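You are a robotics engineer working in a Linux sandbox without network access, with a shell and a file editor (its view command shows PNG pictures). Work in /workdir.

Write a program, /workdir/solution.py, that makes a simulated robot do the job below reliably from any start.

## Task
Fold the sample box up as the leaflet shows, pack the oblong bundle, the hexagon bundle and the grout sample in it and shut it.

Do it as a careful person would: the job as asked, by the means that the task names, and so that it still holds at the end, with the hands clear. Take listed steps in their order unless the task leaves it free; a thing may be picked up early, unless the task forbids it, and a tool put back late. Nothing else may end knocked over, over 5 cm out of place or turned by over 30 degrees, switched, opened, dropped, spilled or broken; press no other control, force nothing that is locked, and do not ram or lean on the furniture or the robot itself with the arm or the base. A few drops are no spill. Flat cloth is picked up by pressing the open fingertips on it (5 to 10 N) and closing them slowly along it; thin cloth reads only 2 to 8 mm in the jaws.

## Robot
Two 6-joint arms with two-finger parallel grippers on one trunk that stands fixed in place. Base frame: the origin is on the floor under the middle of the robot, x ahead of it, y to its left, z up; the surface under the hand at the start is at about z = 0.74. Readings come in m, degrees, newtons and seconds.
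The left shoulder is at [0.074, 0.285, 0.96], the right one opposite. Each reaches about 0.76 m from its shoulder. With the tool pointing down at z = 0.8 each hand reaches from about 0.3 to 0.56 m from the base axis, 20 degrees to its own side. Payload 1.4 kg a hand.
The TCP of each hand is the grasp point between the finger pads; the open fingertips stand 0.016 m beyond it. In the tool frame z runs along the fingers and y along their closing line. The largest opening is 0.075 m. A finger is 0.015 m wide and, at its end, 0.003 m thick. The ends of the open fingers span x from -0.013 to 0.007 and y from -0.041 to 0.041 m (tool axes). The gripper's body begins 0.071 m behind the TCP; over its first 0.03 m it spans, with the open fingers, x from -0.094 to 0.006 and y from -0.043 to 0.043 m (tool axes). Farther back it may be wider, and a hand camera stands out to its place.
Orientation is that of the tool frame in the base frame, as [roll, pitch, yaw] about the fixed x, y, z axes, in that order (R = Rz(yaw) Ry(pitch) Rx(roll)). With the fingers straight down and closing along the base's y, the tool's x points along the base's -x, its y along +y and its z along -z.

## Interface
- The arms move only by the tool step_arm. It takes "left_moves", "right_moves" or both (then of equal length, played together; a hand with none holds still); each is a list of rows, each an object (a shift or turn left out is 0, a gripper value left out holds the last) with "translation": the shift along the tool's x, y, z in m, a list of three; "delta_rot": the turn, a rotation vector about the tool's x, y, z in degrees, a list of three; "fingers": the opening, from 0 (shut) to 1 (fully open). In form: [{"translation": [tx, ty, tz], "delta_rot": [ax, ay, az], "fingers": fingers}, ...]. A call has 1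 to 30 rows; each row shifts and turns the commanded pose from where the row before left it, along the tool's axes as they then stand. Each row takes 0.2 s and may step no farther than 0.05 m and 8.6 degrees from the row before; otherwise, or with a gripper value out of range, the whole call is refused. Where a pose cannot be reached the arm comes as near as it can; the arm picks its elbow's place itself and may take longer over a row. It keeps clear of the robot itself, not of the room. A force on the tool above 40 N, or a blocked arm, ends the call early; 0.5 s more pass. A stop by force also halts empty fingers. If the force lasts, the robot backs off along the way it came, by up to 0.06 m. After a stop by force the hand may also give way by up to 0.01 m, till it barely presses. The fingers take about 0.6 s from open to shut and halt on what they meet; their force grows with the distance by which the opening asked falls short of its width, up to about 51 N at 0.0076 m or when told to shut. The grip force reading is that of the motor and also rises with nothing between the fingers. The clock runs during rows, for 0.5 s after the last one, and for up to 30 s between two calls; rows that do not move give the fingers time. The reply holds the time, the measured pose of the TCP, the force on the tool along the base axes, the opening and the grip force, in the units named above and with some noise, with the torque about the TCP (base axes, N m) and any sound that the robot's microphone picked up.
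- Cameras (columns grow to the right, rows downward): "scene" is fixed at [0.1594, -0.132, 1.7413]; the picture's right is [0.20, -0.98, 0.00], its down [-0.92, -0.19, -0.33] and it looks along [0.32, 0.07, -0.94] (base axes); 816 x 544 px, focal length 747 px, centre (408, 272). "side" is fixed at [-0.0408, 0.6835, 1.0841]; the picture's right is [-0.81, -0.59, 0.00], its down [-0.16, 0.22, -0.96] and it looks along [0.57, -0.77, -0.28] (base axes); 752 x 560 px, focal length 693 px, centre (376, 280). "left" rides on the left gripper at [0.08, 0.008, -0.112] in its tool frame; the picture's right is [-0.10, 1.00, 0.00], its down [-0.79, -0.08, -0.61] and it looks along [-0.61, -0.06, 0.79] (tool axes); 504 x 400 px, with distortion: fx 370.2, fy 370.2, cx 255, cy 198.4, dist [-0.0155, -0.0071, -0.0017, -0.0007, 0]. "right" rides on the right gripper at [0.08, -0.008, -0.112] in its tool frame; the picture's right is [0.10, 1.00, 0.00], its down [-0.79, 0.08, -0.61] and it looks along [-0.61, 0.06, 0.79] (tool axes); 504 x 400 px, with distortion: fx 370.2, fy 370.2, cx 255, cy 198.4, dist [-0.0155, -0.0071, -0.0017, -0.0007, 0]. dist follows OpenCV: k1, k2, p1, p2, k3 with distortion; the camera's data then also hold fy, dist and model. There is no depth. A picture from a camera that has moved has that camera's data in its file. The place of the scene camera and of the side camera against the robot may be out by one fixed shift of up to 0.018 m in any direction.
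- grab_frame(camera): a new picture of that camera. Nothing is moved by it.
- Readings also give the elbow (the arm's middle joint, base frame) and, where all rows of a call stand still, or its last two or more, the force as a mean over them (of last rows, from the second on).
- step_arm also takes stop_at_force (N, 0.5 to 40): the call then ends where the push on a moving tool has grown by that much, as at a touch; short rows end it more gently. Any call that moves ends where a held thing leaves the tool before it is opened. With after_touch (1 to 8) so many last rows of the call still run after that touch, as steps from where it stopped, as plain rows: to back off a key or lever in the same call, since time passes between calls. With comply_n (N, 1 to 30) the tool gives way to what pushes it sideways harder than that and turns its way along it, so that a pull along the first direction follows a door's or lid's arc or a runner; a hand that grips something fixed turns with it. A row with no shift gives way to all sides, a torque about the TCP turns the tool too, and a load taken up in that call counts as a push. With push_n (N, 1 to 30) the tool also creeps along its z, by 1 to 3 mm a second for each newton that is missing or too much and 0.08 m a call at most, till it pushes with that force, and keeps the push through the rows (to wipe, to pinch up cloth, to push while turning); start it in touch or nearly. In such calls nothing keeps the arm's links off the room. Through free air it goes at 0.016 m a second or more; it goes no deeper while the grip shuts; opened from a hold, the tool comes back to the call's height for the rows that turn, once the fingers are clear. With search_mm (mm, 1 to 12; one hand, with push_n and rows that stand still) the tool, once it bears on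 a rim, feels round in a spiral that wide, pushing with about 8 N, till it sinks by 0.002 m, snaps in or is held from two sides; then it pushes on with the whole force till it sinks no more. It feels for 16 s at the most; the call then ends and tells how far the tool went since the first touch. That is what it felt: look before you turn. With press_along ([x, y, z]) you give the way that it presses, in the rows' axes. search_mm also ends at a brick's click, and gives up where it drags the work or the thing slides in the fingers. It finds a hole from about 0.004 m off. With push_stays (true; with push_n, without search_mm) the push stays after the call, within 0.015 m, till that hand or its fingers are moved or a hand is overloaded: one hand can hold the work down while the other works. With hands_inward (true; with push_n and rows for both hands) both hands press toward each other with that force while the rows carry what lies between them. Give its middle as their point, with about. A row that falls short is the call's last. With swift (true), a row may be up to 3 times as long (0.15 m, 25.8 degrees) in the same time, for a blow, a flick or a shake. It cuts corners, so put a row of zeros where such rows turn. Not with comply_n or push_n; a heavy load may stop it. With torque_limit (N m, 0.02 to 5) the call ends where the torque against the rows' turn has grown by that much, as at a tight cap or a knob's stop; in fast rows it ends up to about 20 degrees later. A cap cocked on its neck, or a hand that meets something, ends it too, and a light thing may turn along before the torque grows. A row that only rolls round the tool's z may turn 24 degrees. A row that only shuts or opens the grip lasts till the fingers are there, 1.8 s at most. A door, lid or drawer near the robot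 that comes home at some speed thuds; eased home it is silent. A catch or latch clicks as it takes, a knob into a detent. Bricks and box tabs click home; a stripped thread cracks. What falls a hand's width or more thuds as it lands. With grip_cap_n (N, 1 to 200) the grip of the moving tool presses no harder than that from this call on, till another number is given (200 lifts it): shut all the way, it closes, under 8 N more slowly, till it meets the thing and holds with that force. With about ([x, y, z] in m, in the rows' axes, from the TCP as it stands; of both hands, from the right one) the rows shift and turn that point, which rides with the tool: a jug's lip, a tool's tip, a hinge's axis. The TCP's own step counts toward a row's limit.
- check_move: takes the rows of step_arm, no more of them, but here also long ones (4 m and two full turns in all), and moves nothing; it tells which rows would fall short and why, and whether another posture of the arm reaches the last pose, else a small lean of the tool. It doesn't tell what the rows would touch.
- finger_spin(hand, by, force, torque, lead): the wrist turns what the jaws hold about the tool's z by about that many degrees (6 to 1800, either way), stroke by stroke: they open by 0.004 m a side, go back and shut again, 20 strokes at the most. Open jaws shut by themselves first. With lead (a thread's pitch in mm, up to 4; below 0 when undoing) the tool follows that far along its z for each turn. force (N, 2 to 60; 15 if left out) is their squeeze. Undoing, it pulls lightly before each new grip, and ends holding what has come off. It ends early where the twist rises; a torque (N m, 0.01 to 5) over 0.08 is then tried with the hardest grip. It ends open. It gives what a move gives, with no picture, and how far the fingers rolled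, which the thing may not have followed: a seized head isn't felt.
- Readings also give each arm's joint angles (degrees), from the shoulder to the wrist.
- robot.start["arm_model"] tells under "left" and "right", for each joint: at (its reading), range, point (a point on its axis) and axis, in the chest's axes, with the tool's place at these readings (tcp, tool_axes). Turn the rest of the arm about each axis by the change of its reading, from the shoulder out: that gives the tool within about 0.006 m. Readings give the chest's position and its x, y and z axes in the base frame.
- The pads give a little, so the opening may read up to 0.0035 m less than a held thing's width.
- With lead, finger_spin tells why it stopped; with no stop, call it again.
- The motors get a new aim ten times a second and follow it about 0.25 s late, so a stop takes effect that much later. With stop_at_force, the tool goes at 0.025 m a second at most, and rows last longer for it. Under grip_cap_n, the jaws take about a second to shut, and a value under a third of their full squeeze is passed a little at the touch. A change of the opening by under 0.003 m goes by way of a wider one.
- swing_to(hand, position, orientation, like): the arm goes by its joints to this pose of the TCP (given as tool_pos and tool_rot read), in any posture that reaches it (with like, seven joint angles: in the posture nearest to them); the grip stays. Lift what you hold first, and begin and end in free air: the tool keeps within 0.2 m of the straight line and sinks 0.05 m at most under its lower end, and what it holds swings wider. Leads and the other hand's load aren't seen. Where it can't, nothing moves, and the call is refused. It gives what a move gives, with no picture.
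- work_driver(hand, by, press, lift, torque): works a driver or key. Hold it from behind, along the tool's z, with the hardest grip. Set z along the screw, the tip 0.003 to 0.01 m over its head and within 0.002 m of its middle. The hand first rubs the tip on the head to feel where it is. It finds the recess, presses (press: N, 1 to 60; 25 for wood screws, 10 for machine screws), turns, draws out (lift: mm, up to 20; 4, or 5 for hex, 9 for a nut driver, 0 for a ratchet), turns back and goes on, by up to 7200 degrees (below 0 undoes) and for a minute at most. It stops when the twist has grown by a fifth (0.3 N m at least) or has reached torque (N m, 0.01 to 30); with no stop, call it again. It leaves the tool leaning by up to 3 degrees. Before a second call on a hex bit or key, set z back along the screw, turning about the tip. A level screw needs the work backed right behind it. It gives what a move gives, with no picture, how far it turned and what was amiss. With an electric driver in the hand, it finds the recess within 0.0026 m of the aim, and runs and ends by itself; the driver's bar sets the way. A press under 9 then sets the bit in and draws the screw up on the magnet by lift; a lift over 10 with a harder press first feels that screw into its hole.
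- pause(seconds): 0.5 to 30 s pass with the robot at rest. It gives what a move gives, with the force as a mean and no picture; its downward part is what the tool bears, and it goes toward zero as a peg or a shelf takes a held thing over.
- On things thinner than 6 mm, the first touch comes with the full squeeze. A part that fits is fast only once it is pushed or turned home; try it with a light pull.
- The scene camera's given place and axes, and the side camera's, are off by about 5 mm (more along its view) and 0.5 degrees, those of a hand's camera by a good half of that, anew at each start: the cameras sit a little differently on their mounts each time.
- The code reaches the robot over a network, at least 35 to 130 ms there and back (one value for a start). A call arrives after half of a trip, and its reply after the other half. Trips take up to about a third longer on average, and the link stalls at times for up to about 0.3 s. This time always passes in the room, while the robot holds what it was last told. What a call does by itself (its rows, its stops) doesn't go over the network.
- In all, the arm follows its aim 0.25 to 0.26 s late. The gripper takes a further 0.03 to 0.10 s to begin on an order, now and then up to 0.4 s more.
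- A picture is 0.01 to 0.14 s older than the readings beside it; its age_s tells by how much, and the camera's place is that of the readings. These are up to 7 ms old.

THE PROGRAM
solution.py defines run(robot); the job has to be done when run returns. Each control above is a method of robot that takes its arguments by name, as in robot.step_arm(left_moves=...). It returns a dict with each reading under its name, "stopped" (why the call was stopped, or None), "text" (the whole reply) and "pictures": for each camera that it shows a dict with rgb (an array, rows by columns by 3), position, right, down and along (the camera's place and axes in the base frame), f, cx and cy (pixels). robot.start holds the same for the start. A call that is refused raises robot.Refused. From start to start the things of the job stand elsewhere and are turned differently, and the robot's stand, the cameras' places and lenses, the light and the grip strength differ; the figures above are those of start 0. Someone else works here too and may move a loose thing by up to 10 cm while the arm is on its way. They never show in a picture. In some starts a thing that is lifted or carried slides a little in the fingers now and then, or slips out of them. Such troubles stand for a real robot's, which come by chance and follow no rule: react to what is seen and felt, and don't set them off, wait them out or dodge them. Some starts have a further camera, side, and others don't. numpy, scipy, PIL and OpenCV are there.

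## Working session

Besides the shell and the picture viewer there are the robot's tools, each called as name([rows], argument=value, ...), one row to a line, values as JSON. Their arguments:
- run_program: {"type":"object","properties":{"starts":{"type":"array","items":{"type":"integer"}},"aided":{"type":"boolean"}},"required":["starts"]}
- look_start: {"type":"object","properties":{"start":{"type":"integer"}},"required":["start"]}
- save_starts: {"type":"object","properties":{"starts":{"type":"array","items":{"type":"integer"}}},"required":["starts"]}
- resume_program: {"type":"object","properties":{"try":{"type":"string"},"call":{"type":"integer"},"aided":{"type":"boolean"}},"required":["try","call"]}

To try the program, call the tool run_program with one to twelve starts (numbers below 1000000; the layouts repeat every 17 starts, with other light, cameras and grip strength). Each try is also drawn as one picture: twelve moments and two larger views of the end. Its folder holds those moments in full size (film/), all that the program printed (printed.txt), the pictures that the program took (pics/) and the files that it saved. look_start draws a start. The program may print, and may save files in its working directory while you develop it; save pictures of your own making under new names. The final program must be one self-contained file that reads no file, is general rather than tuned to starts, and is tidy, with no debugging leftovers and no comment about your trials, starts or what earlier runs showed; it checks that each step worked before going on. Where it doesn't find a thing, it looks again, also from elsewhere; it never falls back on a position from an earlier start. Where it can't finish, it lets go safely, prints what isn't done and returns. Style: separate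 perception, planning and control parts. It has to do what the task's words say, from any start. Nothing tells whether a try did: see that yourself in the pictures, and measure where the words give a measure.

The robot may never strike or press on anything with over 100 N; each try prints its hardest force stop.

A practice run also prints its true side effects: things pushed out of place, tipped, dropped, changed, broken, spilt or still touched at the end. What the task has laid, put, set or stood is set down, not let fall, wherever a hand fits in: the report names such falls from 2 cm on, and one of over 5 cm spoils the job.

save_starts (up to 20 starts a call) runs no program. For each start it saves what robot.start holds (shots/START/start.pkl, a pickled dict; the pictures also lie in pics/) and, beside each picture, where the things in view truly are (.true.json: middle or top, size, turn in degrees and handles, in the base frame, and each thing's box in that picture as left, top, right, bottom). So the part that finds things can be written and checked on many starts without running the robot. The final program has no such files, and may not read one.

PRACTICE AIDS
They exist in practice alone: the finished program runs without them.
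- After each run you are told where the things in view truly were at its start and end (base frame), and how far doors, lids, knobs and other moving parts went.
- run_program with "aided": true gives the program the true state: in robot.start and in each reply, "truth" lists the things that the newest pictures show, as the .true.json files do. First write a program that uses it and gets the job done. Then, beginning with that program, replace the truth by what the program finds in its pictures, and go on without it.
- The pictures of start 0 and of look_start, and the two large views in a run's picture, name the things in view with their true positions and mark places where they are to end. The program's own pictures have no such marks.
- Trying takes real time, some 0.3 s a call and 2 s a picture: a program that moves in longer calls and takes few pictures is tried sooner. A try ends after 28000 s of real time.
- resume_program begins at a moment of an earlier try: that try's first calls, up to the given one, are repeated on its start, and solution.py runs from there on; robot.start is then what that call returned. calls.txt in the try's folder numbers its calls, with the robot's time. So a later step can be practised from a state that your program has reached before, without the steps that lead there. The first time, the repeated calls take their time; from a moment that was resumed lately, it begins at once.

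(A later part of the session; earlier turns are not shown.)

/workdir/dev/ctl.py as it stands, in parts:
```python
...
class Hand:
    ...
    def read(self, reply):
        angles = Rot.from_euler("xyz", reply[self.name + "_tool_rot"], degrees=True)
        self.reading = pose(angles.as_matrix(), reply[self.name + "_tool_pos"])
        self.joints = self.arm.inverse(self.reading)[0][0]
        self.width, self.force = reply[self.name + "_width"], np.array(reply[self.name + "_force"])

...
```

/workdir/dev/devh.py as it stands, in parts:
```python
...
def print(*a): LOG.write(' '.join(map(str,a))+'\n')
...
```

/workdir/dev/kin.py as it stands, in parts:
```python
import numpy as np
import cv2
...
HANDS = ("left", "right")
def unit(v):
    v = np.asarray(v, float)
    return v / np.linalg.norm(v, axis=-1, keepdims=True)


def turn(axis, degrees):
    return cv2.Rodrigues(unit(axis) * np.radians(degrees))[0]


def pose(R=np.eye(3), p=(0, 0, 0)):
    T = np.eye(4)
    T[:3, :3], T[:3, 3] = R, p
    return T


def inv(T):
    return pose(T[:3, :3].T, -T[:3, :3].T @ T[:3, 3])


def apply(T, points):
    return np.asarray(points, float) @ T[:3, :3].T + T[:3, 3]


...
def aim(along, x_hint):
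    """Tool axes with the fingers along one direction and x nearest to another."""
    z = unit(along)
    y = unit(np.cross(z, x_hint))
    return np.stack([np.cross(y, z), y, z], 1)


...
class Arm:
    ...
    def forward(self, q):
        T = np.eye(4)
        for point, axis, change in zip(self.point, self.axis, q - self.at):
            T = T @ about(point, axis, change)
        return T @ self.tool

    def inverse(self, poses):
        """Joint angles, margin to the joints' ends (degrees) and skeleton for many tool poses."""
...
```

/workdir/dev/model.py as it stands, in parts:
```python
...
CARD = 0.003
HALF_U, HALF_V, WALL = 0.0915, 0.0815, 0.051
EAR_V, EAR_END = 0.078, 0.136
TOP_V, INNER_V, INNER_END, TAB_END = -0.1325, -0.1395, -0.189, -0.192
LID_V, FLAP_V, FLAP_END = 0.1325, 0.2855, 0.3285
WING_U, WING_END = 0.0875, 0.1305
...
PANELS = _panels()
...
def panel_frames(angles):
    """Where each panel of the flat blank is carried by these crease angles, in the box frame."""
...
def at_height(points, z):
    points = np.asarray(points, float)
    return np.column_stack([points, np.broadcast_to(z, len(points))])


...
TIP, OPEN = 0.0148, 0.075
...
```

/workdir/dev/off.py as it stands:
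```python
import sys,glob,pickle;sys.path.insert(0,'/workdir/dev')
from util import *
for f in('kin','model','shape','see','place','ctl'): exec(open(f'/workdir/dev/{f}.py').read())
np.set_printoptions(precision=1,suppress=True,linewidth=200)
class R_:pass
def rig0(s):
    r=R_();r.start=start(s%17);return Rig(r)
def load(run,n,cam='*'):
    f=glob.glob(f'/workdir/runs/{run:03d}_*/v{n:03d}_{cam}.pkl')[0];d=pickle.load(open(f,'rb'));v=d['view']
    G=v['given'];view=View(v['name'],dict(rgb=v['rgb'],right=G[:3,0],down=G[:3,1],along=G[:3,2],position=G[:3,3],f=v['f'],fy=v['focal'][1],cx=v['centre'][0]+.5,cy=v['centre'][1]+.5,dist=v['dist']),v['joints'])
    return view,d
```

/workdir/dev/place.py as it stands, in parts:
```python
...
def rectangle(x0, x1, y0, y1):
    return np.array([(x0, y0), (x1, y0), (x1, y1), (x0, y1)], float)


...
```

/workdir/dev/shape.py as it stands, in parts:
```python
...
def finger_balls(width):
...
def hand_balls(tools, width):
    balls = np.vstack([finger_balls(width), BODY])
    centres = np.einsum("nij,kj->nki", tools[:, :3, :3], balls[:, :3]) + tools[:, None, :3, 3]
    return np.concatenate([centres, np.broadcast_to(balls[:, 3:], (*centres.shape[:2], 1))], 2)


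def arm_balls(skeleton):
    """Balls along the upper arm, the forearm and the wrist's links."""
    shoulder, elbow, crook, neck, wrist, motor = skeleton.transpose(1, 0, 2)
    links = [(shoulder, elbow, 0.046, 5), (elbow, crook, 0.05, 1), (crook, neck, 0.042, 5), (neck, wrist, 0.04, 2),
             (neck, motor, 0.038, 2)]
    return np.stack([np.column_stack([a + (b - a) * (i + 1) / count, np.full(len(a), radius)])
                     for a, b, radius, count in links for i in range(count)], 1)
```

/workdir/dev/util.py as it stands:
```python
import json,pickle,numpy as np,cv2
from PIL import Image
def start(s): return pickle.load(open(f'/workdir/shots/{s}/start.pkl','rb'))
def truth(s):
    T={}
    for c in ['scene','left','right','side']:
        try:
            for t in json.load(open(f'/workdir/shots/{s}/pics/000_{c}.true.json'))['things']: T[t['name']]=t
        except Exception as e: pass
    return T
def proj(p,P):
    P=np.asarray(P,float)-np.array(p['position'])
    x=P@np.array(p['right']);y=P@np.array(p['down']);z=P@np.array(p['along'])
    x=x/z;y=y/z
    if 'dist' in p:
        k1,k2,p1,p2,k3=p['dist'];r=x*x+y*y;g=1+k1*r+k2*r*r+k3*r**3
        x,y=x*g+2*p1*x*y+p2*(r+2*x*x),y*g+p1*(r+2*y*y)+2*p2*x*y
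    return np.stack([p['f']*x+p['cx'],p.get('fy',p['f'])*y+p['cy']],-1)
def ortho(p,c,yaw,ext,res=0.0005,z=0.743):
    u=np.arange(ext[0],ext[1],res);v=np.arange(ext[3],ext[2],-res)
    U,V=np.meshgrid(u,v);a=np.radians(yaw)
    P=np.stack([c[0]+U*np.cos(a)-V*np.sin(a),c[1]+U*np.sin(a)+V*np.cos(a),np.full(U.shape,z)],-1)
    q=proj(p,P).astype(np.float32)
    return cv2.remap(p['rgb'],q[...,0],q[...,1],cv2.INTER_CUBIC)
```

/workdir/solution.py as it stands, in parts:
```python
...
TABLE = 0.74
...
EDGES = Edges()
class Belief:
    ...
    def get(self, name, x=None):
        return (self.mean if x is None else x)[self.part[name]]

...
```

View /tmp/m.png

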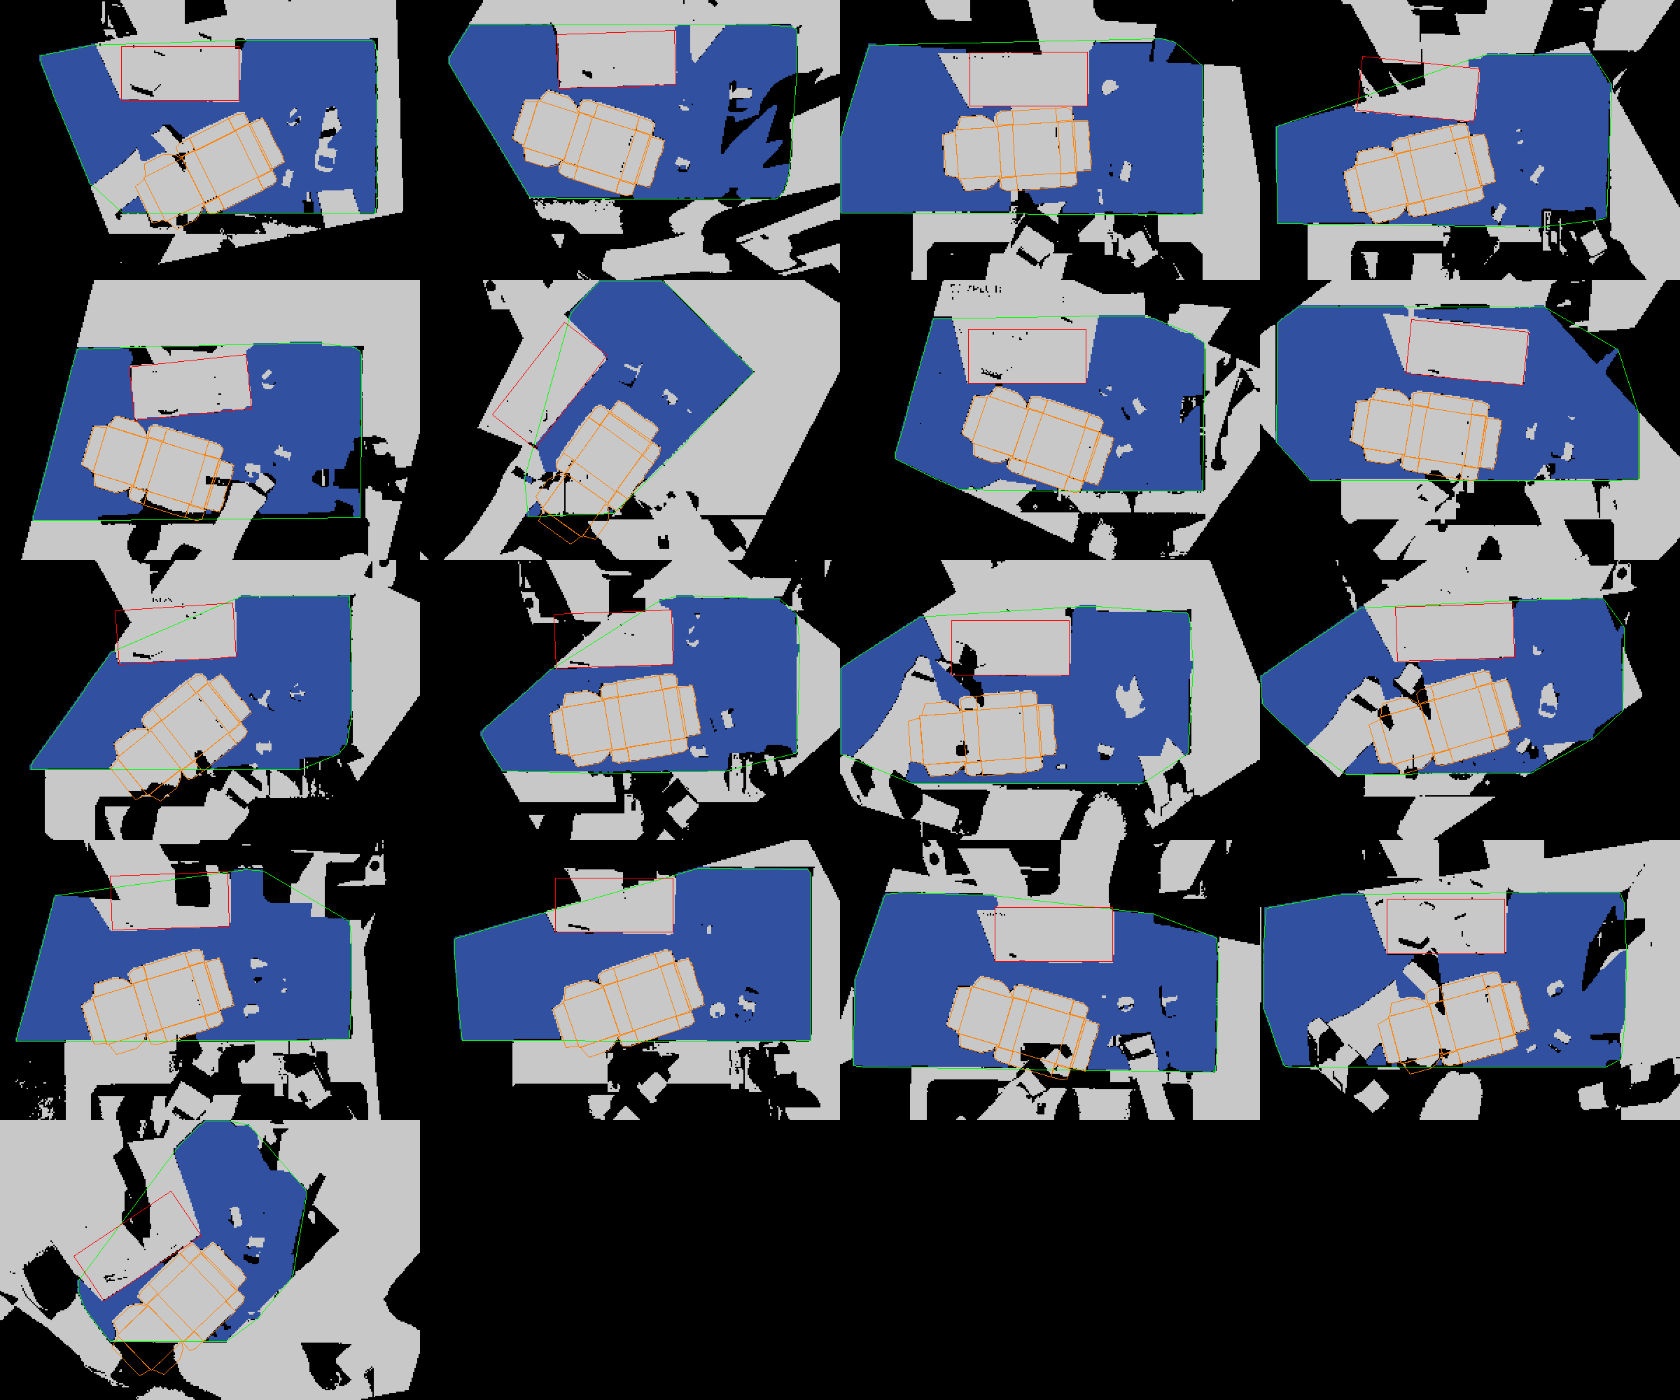

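```bash
cd /workdir; cat > dev/plan.py <<'E'


# ----------------------------------------------------------------------------- planning: what is in the way

BASES = {"left": np.array([0.06, 0.3, 0.92]), "right": np.array([0.06, -0.3, 0.92])}
FINGER_BALLS = len(finger_balls(0))
HAND_BALLS = FINGER_BALLS + len(BODY)


def block(frame, low, high):
    """A box as six planes (normal, offset)."""
    normals = np.vstack([frame[:3, :3].T, -frame[:3, :3].T])
    return np.column_stack([normals, normals @ frame[:3, 3] + np.r_[high, -np.array(low)]])


def gaps(balls, solids):
    """The least room between each set of balls (..., n, 4) and the solids."""
    if not len(solids):
        return np.ones(balls.shape[:-2])
    planes = np.float32(solids).transpose(1, 0, 2)
    centres = np.float32(balls[..., :3]).reshape(-1, 3)
    beyond = centres @ planes[0, :, :3].T - planes[0, :, 3]
    for plane in planes[1:]:
        np.maximum(beyond, centres @ plane[:, :3].T - plane[:, 3], out=beyond)
    return (beyond.min(1).reshape(balls.shape[:-1]) - balls[..., 3]).min(-1)


def ball_gaps(sets, others):
    """The least room between each set of balls (..., n, 4) and other balls (m, 4)."""
    a, b = np.float32(sets).reshape(-1, 4), np.float32(others)
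    square = (a[:, :3] ** 2).sum(1)[:, None] + (b[:, :3] ** 2).sum(1) - 2 * a[:, :3] @ b[:, :3].T
    return ((np.sqrt(np.maximum(square, 0)) - b[:, 3]).min(1) - a[:, 3]).reshape(sets.shape[:-1]).min(-1)


def shortfall(value, least, ample):
    """A cost that is 0 where the value is ample, 1 where it just does, and endless below."""
    return np.where(value < least, np.inf, np.clip((ample - value) / (ample - least), 0, 1) ** 2)


class Scene:
    """The arms, the table, the leaflet, the loose things and the box, as the planner takes them."""

    def __init__(self, arms, table, leaflet, things, box, angles):
        self.arms, self.table, self.leaflet, self.things, self.box, self.angles = arms, table, leaflet, things, box, angles
        deep, wide, high = LEAFLET
        stand = block(leaflet, (0, -wide / 2 - 0.015, 0), (deep, wide / 2 + 0.015, high))
        for row, x in ((0, deep), (3, 0)):
            normal = leaflet[:3, :3] @ unit([high * np.sign(x - deep / 2), 0, deep / 2])
            stand[row] = [*normal, normal @ apply(leaflet, [x, 0, 0])]
        self.fixed = [stand, block(np.eye(4), (-0.1, -0.45, 0.8), (0.172, 0.45, 0.895))]
        self.top = block(np.eye(4), (-1, -2, 0), (2, 2, TABLE))

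    def but(self, **changes):
        other = copy.copy(self)
        other.__dict__.update(changes)
        return other

    def on_table(self, points):
        """How far inside the table's outline these points lie."""
        inward = unit(np.roll(self.table, -1, 0) - self.table)[:, ::-1] * [-1, 1]
        return (points[..., :2] @ inward.T - (inward * self.table).sum(1)).min(-1)

    def solids(self, angles=None, touched=()):
        """The solids that the fingers must keep off, and those that they may touch."""
        frames = panel_frames({**self.angles, **(angles or {})})
        parts = {name: block(self.box @ frames[name], [*ring.min(0), 0], [*ring.max(0), CARD])
                 for name, (*_, ring) in PANELS.items()}
        parts.update({name: block(frame, -ITEMS[name] / 2, ITEMS[name] / 2) for name, frame in self.things.items()})
        flat = [name for name in frames if apply(frames[name], at_height(PANELS[name][3], 0))[:, 2].max() < 0.006]
        touched = {*touched, *(flat if "table" in touched else ())}
        parts["table"] = self.top
        return (self.fixed + [solid for name, solid in parts.items() if name not in touched],
                [solid for name, solid in parts.items() if name in touched])

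    def balls(self, hand, tools, width):
        return np.concatenate([hand_balls(tools, width), arm_balls(self.arms[hand].inverse(tools)[2])], 1)

    def room(self, hand, balls, angles=None, touched=()):
        """Room around the fingers and around the rest of the arm."""
        off, met = self.solids(angles, touched)
        trunk = np.concatenate([balls[:, HAND_BALLS:HAND_BALLS + 5], np.tile([*BASES[hand], 0.05], (len(balls), 1, 1))], 1)
        body = balls[:, FINGER_BALLS:HAND_BALLS]
        own = np.linalg.norm(body[:, :, None, :3] - trunk[:, None, :, :3], axis=3) - body[..., 3:] - trunk[:, None, :, 3]
        rest = np.minimum(gaps(balls[:, FINGER_BALLS:], off + met), own.min((1, 2)) - 0.012)
        return gaps(balls[:, :FINGER_BALLS], off), rest


# ----------------------------------------------------------------------------- planning: choosing how to hold the hands

class Option:
    """One hand's way through a piece of work: its key poses in the box frame and what they were made from."""

    def __init__(self, hand, cost, keys, balls, made_of):
        self.hand, self.cost, self.keys, self.balls, self.made_of = hand, cost, keys, balls, made_of


def orientations(tilts, turns=16):
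    """Tool axes for fingers that point down, leaning by these angles toward all sides."""
    around = [turn(Z, a) for a in np.arange(turns) * 360 / turns]
    leans = [side @ turn(Y, tilt) @ -Z for tilt in tilts for side in (around if tilt else around[:1])]
    return np.array([aim(along, side @ X) for along in leans for side in around])


def tool_poses(axes, tips, tip=(0, 0, TIP)):
    """Poses with these axes that put a point of the tool at these places."""
    T = np.zeros((*np.broadcast_shapes(axes.shape[:-2], tips.shape[:-1]), 4, 4))
    T[..., :3, :3], T[..., :3, 3], T[..., 3, 3] = axes, tips - axes @ np.array(tip, float), 1
    return T


def raised(tools, by):
    tools = tools.copy()
    tools[..., 2, 3] += by
    return tools


def options(scene, keys, checks, cost, made_of, hands=HANDS, count=12, tried=260):
    """The best and unlike ones among many ways (n, k, 4, 4); checks tell each key's width, creases and contacts."""
    found = []
    for hand in hands:
        index = np.flatnonzero(np.isfinite(cost))
        tools = scene.box @ keys[index]
        joints, margin, skeleton = scene.arms[hand].inverse(tools)
        joints, shape = joints.reshape(*tools.shape[:2], 6), tools.shape[:2]
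        total = cost[index] + shortfall(margin.reshape(shape).min(1, initial=90), 5, 22)
        total[np.abs(np.diff(joints, axis=1)).max((1, 2), initial=0) > 100] = np.inf
        marks = np.concatenate([tools[:, 1, :3, 3] + tools[:, 1, :3, :3] @ p for p in ([0.08, 0, -0.11], [-0.04, 0, -0.17])], 1)
        best = unlike(total, marks, tried, 0.03)
        if not len(best):
            continue
        balls, fingers, rest = [], [], []
        for k, (width, angles, touched) in enumerate(checks):
            balls.append(scene.balls(hand, tools[best, k], width))
            for values, value in zip((fingers, rest), scene.room(hand, balls[-1], angles, touched)):
                values.append(value)
        total = total[best] + shortfall(np.min(fingers, 0), 0.002, 0.012) + shortfall(np.min(rest, 0), 0.005, 0.025)
        found += [Option(hand, total[i], keys[index[best[i]]], np.concatenate([b[i] for b in balls]), made_of[index[best[i]]])
                  for i in unlike(total, marks[best], count, 0.05)]
    return sorted(found, key=lambda option: option.cost)


def unlike(cost, marks, count, apart):
    cost, chosen = cost.copy(), []
    while len(chosen) < count and np.isfinite(cost).any():
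        chosen.append(int(cost.argmin()))
        cost[((marks - marks[chosen[-1]]) ** 2).sum(1) < apart ** 2] = np.inf
    return np.array(chosen, int)


def best_pair(workers, holders, extra=lambda worker, holder: 0.0):
    """The worker and the holder that keep clear of each other at the least cost, with that cost."""
    best = (np.inf, None, None)
    for worker in workers:
        others = [(h, worker.cost + h.cost + extra(worker, h)) for h in holders if h.hand != worker.hand]
        others = [(holder, cost) for holder, cost in others if cost < best[0]]
        for first in range(0, len(others), 20):
            batch = [(holder, cost) for holder, cost in others[first:first + 20] if cost < best[0]]
            if batch:
                room = ball_gaps(np.array([holder.balls[::2] for holder, _ in batch]), worker.balls[::2])
                for (holder, cost), penalty in zip(batch, 2 * shortfall(room, 0.022, 0.06)):
                    best = min(best, (cost + penalty, worker, holder), key=lambda pair: pair[0])
    return best


# ----------------------------------------------------------------------------- planning: folds

HOVER = 0.085
_up = np.arange(0, 60, 1.5)
_thick = 2.3 + 0.16 * _up + 0.21 * np.maximum(_up - 28, 0)
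SHUT_FINGERS = np.vstack([np.column_stack([x, side * y, -_up]) for side in (-1, 1)
                          for x, y in ((6.3 + 0.04 * _up, _thick), (-6 - 0.78 * _up, 2.3 + 0.06 * _up))]) / 1000
LEANS = orientations((0, 8, 16, 24, 32, 40))
HOLDS = orientations((0, 12, 24, 36, 45), 12)


def tilt_of(axes):
    return np.degrees(np.arccos(np.clip(-axes[..., 2, 2], -1, 1)))


def leading(axes, way, up):
    """The point of the shut fingers, so far above their lowest, that lies farthest along this way."""
    points = np.einsum("nij,mj->nmi", axes, SHUT_FINGERS)
    height = points[..., 2] - points[..., 2].min(1, keepdims=True)
    pick = np.where(np.abs(height - up) < 0.0016, points @ way, -1).argmax(1)
    return points[np.arange(len(axes)), pick]


class Fold:
    """A panel that is pushed round from its outer face, near a place on its free edge."""

    def __init__(self, panel, edge, outward, places, force, depth=0.014):
        self.panel, self.places, self.force, self.depth = panel, places, force, depth
        self.edge, self.outward = np.array([*edge, 0.0]), np.array([*outward, 0.0])
        self.along = np.abs(np.cross(self.outward, Z))
        self.family = [n for n, carried in zip(PANELS, EDGES.carried_by[panel]) if carried]

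    def corner(self, angles, place):
        return apply(panel_frames(angles)[self.panel], self.edge + np.multiply.outer(place, self.along))

    def at_edge(self, axes, angles, place, depth):
        """Fingertip places that bring the fingers' side against the edge, with their end this far below it."""
        corner = self.corner(angles, place)
        return corner - leading(axes, -self.outward, min(depth, max(corner[..., 2].min() - 0.001, 0)))

    def on_face(self, axes, angles, place, tips=None):
        """Fingertip places that touch the outer face; or, for given places, how deep they would sink into it."""
        frame, ring = panel_frames(angles)[self.panel], PANELS[self.panel][3]
        spot = self.edge - self.depth * self.outward + np.multiply.outer(place, self.along) if tips is None else \
            apply(inv(frame), tips)
        points = np.einsum("nij,mj->nmi", frame[:3, :3].T @ axes, SHUT_FINGERS) + spot[:, None]
        over = ((points[..., :2] > ring.min(0) + 0.001) & (points[..., :2] < ring.max(0) - 0.001)).all(2)
        sunk = np.where(over, points[..., 2], -1).max(1)
        return apply(frame, spot - sunk[:, None] * Z) if tips is None else sunk

    def tips(self, axes, angles, place):
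        face = self.on_face(axes, angles, place)
        if "ear" in self.panel or (panel_frames(angles)[self.panel][:3, :3] @ self.outward) @ self.outward < -0.2:
            return face
        edge = self.at_edge(axes, angles, place, self.depth)
        return np.where((self.on_face(axes, angles, place, edge) > 0.001)[:, None], face, edge)

    def push(self, angles, across, radial):
        """A force on the panel: onto its outer face, and toward its crease."""
        return panel_frames(angles)[self.panel][:3, :3] @ (across * Z - radial * self.outward)

    def grip_cost(self, axes):
        """Fingers get under an edge only if they lead with their very end and don't overhang."""
        low, lead, high = (leading(axes, -self.outward, up) for up in (0, 0.0015, 0.014))
        ramp = np.degrees(np.arctan2((high - lead) @ self.outward, 0.0125))
        lowest = np.einsum("nj,mj->nm", axes[:, 2], SHUT_FINGERS).min(1)
        blunt = np.maximum(lead[:, 2] - lowest, (leading(axes, -self.outward, 0.003) - low) @ -self.outward)
        return 1.5 * shortfall(ramp, -13, 6) + shortfall(-blunt, -0.0022, -0.0005)


FOLDS = {"flap": Fold("flap", (0, FLAP_END), (0, 1), (-0.045, 0, 0.045), 4.5),
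         "front": Fold("inner", (0, INNER_END), (0, -1), (-0.015, 0.015), 2.5, 0.02),
         "back": Fold("lid", (0, FLAP_V + CARD / 2), (0, 1), (-0.05, 0, 0.05), 1.5, 0.03)}
for _side, _s in (("near", -1), ("far", 1)):
    FOLDS[_side] = Fold(_side, (_s * (HALF_U + WALL), 0), (_s, 0), (-0.055, 0, 0.055), 4.0)
    FOLDS[_side + " wing"] = Fold(_side + " wing", (_s * WING_END, 0), (_s, 0), (0.2, 0.225, 0.248), 4.0, 0.012)
    for _end, _t in (("front", -1), ("back", 1)):
        FOLDS[f"{_side} {_end} ear"] = Fold(f"{_side} {_end} ear", (0, _t * EAR_END), (0, _t), (_s * 0.118,), 1.2, 0.018)


def holders(scene, spots, states, hands=HANDS):
    """Ways to press the box onto the table with shut fingers at one of these places."""
    spots = at_height(spots, CARD)
    spots = spots[scene.on_table(apply(scene.box, spots)) > 0.02]
    axes, tips = np.repeat(HOLDS, len(spots), 0), np.tile(spots, (len(HOLDS), 1))
    lowest = np.repeat(np.einsum("nj,mj->nm", HOLDS[:, 2], SHUT_FINGERS).min(1), len(spots))
    down = tool_poses(axes, tips - lowest[:, None] * Z)
    keys = np.stack([raised(down, HOVER)] + [down] * len(states), 1)
    checks = [(0, None, ())] + [(0, angles, ("table",)) for angles in states]
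    found = options(scene, keys, checks, (tilt_of(axes) / 45) ** 2, tips, hands, count=90, tried=320)
    for option in found:
        option.balls = option.balls[:2 * len(option.balls) // len(checks)]
    return found


def grid(us, vs):
    return np.array([(u, v) for u in us for v in vs])


def plan_fold(scene, crease, states):
    """A worker that pushes the panel through these states, and a holder."""
    fold, ear = FOLDS[crease], "ear" in crease
    states = [{**scene.angles, **state} for state in states]
    leans = LEANS[tilt_of(LEANS) < 33] if ear else LEANS
    cost = (tilt_of(leans) / 45) ** 2 + (0 if ear or fold.corner(states[0], 0.0)[2] > 0.03 else fold.grip_cost(leans))
    leans, cost = leans[np.isfinite(cost)], cost[np.isfinite(cost)]
    axes, place = np.repeat(leans, len(fold.places), 0), np.tile(fold.places, len(leans))
    tips = np.stack([fold.tips(axes, state, place) for state in states], 1)
    start = tips[:, 0] + (fold.push(states[0], -0.014, 0) if ear else 0.012 * fold.outward)
    cost = np.repeat(cost, len(fold.places))
    if start[:, 2].min() < 0.006:
        cost = cost + shortfall(scene.on_table(apply(scene.box, start)), 0.008, 0.02)
    keys = tool_poses(axes[:, None], np.concatenate([start[:, None], start[:, None], tips], 1))
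    keys[:, 0, 2, 3] += np.maximum(HOVER - start[:, 2], 0.04)
    touched = ["table", *fold.family] + ([PANELS[crease][0]] if ear else [])
    checks = [(0, None, ())] + [(0, state, touched) for state in states[:1] + states]
    workers = options(scene, keys, checks, cost, place)
    if not workers:
        return np.inf, None, None
    if ear:
        spots = grid((-0.05, 0, 0.05), (-0.11, -0.05, 0, 0.05, 0.11))
    elif "wing" in crease or crease == "flap":
        spots = grid((-0.05, -0.025, 0, 0.025, 0.05), (0.178, 0.2, 0.225))
    else:
        spots = grid((-0.05, -0.025, 0, 0.025, 0.05), (-0.055, -0.025, 0, 0.03, 0.06))
    spots = spots[((at_height(spots, 0) - fold.edge) @ fold.outward > -0.18) | ear | (crease in ("front", "back"))]

    def off_line(worker, holder):
        return 0.0 if ear else float(shortfall(-abs(holder.made_of @ fold.along - worker.made_of), -0.09, -0.02))

    hands = {HANDS[worker.hand == "left"] for worker in workers}
    return best_pair(workers, holders(scene, spots, [states[0], states[len(states) // 2], states[-1]], hands), off_line)


# ----------------------------------------------------------------------------- planning: ways through free air

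def plan_travel(scene, now, goals, widths, random):
    """Equally long lists of poses that take the hands to their goals clear of everything, or None."""
    joints = {h: [scene.arms[h].inverse(T)[0][0] for T in (now[h], goals.get(h, now[h]))] for h in HANDS}

    def sample(ways):
        stations = [dict(zip(HANDS, pair)) for pair in zip(*(ways[h] for h in HANDS))]
        tools = {h: [now[h]] for h in HANDS}
        for a, b in zip(stations, stations[1:]):
            count = int(max(np.abs(a[h] - b[h]).max() for h in HANDS) / 5) + 1
            for h in HANDS:
                tools[h] += [scene.arms[h].forward(a[h] + (b[h] - a[h]) * (i + 1) / count) for i in range(count)]
        return {h: np.array(tools[h]) for h in HANDS}

    def room(tools):
        balls = {h: scene.balls(h, tools[h], widths[h]) for h in HANDS}
        between = np.array([ball_gaps(a[::2], b[::2]) for a, b in zip(*balls.values())]) - 0.025
        rooms = [between] + [value for h in HANDS for value in scene.room(h, balls[h])]
        return min((values - min(0.02, values[0] - 0.003, values[-1] - 0.003)).min() for values in rooms)

    def detour(h, spread):
        a, b = joints[h]
        out = np.sign(BASES[h][1]) * np.sign(scene.arms[h].axis[0, 2])
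        via = (a + b) / 2 + spread * (np.array([22 * out, -14, -2, 8, 0, 0]) + random.normal(size=6) * [18, 12, 14, 18, 20, 30])
        return np.clip(via, *(scene.arms[h].range + [10, -10]).T)

    best = (-np.inf, None)
    for attempt in range(120):
        (a, b), (c, d) = joints.values()
        if attempt < 3:
            ways = [([a, b], [c, d]), ([a, b, b], [c, c, d]), ([a, a, b], [c, d, d])][attempt]
        else:
            u, v = (detour(h, min(0.3 + attempt / 40, 1.5)) for h in HANDS)
            ways = [([a, u, b], [c, v, d]), ([a, u, u, b], [c, c, d, d]), ([a, a, b, b], [c, v, v, d]),
                    ([a, u, b], [c, (c + d) / 2, d]), ([a, (a + b) / 2, b], [c, v, d])][attempt % 5]
        tools = sample(dict(zip(HANDS, ways)))
        best = max(best, (room(tools), tools), key=lambda route: route[0])
        if best[0] >= 0:
            break
    return {h: list(best[1][h][1:]) for h in HANDS} if best[0] > -0.012 else None
E
sed -i 's/^import numpy as np$/import copy\n\nimport numpy as np/' dev/kin.py
cat >> dev/model.py <<'E'

ITEMS = {"oblong bundle": np.array([0.102, 0.051, 0.021]), "hexagon bundle": np.array([0.059, 0.051, 0.021]),
         "grout sample": np.array([0.049, 0.049, 0.03])}
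E
sed -i "s/'place','ctl'/'place','plan','ctl'/" dev/off.py
cat >> dev/off.py <<'E'
SITES=pickle.load(open('/workdir/dev/sites.pkl','rb'))
def scene0(s,at=None,free=False,**angles):
    rig=rig0(s);T=truth(s);t=T['sample box'];at=at or (*t['centre'][:2],t['yaw'])
    table,leaf=SITES[s];things={k:pose(turn(Z,T[k]['yaw']),T[k]['centre']) for k in ITEMS}
    if free: table=rectangle(0,1,-1,1);leaf=pose(p=(1.2,0,TABLE));things={}
    return Scene({h:rig.hands[h].arm for h in HANDS},table,leaf,things,pose(turn(Z,at[2]),[at[0],at[1],TABLE]),{k.replace('_',' '):v for k,v in angles.items()})
def say(o):
    if o is None: return '-'
    R=o.keys[1][:3,:3];return f"{o.hand[0]} c={o.cost:.2f} at={np.round(o.made_of*1000)} tilt={tilt_of(R):.0f} az={np.degrees(np.arctan2(-R[1,2],-R[0,2])):.0f} x={np.degrees(np.arctan2(R[1,0],R[0,0])):.0f}"
E
cat > /tmp/t.py <<'E'
exec(open('/workdir/dev/off.py').read())
import time
for s in (0,9,15):
    sc=scene0(s)
    for c,goal,rest in [('near',145,84),('far',145,84)]+[(f'{a} {b} ear',150,80) for b in('front','back') for a in('near','far')]+[('near wing',165,95),('far wing',165,95),('flap',170,100)]:
        t=time.time();cost,w,h=plan_fold(sc,c,[{c:a} for a in np.linspace(0,goal,5)]);sc.angles[c]=rest
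        print(s,c,'%.2f'%cost,say(w),'|',say(h),'%.1fs'%(time.time()-t))
E
python3 /tmp/t.py
```

```text
0 near 0.92 l c=0.92 at=55.0 tilt=16 az=45 x=45 | r c=0.00 at=[   0. -110.    3.] tilt=0 az=-180 x=-120 1.4s
0 far 1.35 l c=0.72 at=55.0 tilt=32 az=68 x=97 | r c=0.38 at=[-25.   0.   3.] tilt=24 az=150 x=115 0.6s
0 near front ear 0.00 r c=0.00 at=-118.0 tilt=0 az=-180 x=135 | l c=0.00 at=[ 50. 110.   3.] tilt=0 az=-180 x=30 1.0s
0 far front ear 0.35 r c=0.34 at=118.0 tilt=24 az=-158 x=93 | l c=0.00 at=[-50. 110.   3.] tilt=0 az=-180 x=180 0.8s
0 near back ear 0.17 l c=0.00 at=-118.0 tilt=0 az=-180 x=90 | r c=0.17 at=[   0. -110.    3.] tilt=12 az=-120 x=179 1.2s
0 far back ear 0.04 l c=0.00 at=118.0 tilt=0 az=-180 x=180 | r c=0.04 at=[ -50. -110.    3.] tilt=0 az=-180 x=90 0.9s
0 near wing inf - | - 0.5s
0 far wing 0.67 l c=0.36 at=200.0 tilt=16 az=45 x=135 | r c=0.30 at=[-25. 178.   3.] tilt=24 az=-120 x=-56 0.6s
0 flap 1.63 l c=0.98 at=45.0 tilt=16 az=112 x=-178 | r c=0.62 at=[ 50. 178.   3.] tilt=24 az=-150 x=146 0.6s
9 near 0.92 l c=0.92 at=55.0 tilt=16 az=45 x=45 | r c=0.00 at=[   0. -110.    3.] tilt=0 az=-180 x=-120 1.4s
9 far inf - | - 0.3s
9 near front ear 0.00 r c=0.00 at=-118.0 tilt=0 az=-180 x=158 | l c=0.00 at=[-50. 110.   3.] tilt=0 az=-180 x=180 1.0s
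9 far front ear 0.20 r c=0.13 at=118.0 tilt=16 az=-158 x=-67 | l c=0.07 at=[-50. 110.   3.] tilt=12 az=180 x=-149 0.6s
9 near back ear 0.07 l c=0.00 at=-118.0 tilt=0 az=-180 x=68 | r c=0.07 at=[  50. -110.    3.] tilt=12 az=-90 x=90 1.0s
9 far back ear 0.10 l c=0.03 at=118.0 tilt=8 az=135 x=67 | r c=0.07 at=[ -50. -110.    3.] tilt=12 az=-150 x=120 1.0s
9 near wing inf - | - 0.9s
9 far wing 2.97 l c=1.55 at=248.0 tilt=8 az=-67 x=-90 | r c=0.30 at=[-25. 178.   3.] tilt=24 az=-120 x=-56 0.6s
9 flap 0.97 l c=0.16 at=45.0 tilt=8 az=22 x=-90 | r c=0.30 at=[-25. 178.   3.] tilt=24 az=-120 x=-56 0.7s
15 near inf - | - 1.1s
15 far 1.30 l c=0.67 at=55.0 tilt=32 az=68 x=97 | r c=0.31 at=[0. 0. 3.] tilt=24 az=180 x=116 0.7s
15 near front ear 0.07 r c=0.00 at=-118.0 tilt=0 az=-180 x=112 | l c=0.07 at=[  0. 110.   3.] tilt=12 az=120 x=151 1.1s
15 far front ear 0.13 r c=0.13 at=118.0 tilt=16 az=-158 x=112 | l c=0.00 at=[-50. 110.   3.] tilt=0 az=-180 x=-150 1.1s
15 near back ear 0.48 l c=0.40 at=-118.0 tilt=16 az=-0 x=90 | r c=0.08 at=[  50. -110.    3.] tilt=12 az=-90 x=180 1.1s
15 far back ear 0.00 l c=0.00 at=118.0 tilt=0 az=-180 x=112 | r c=0.00 at=[   0. -110.    3.] tilt=0 az=-180 x=120 1.0s
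15 near wing inf - | - 0.8s
15 far wing 1.32 l c=0.34 at=248.0 tilt=16 az=23 x=-88 | r c=0.36 at=[  0. 178.   3.] tilt=24 az=-120 x=-56 0.7s
15 flap 1.39 l c=0.15 at=45.0 tilt=8 az=22 x=-90 | r c=0.36 at=[  0. 178.   3.] tilt=24 az=-120 x=-56 0.7s
```

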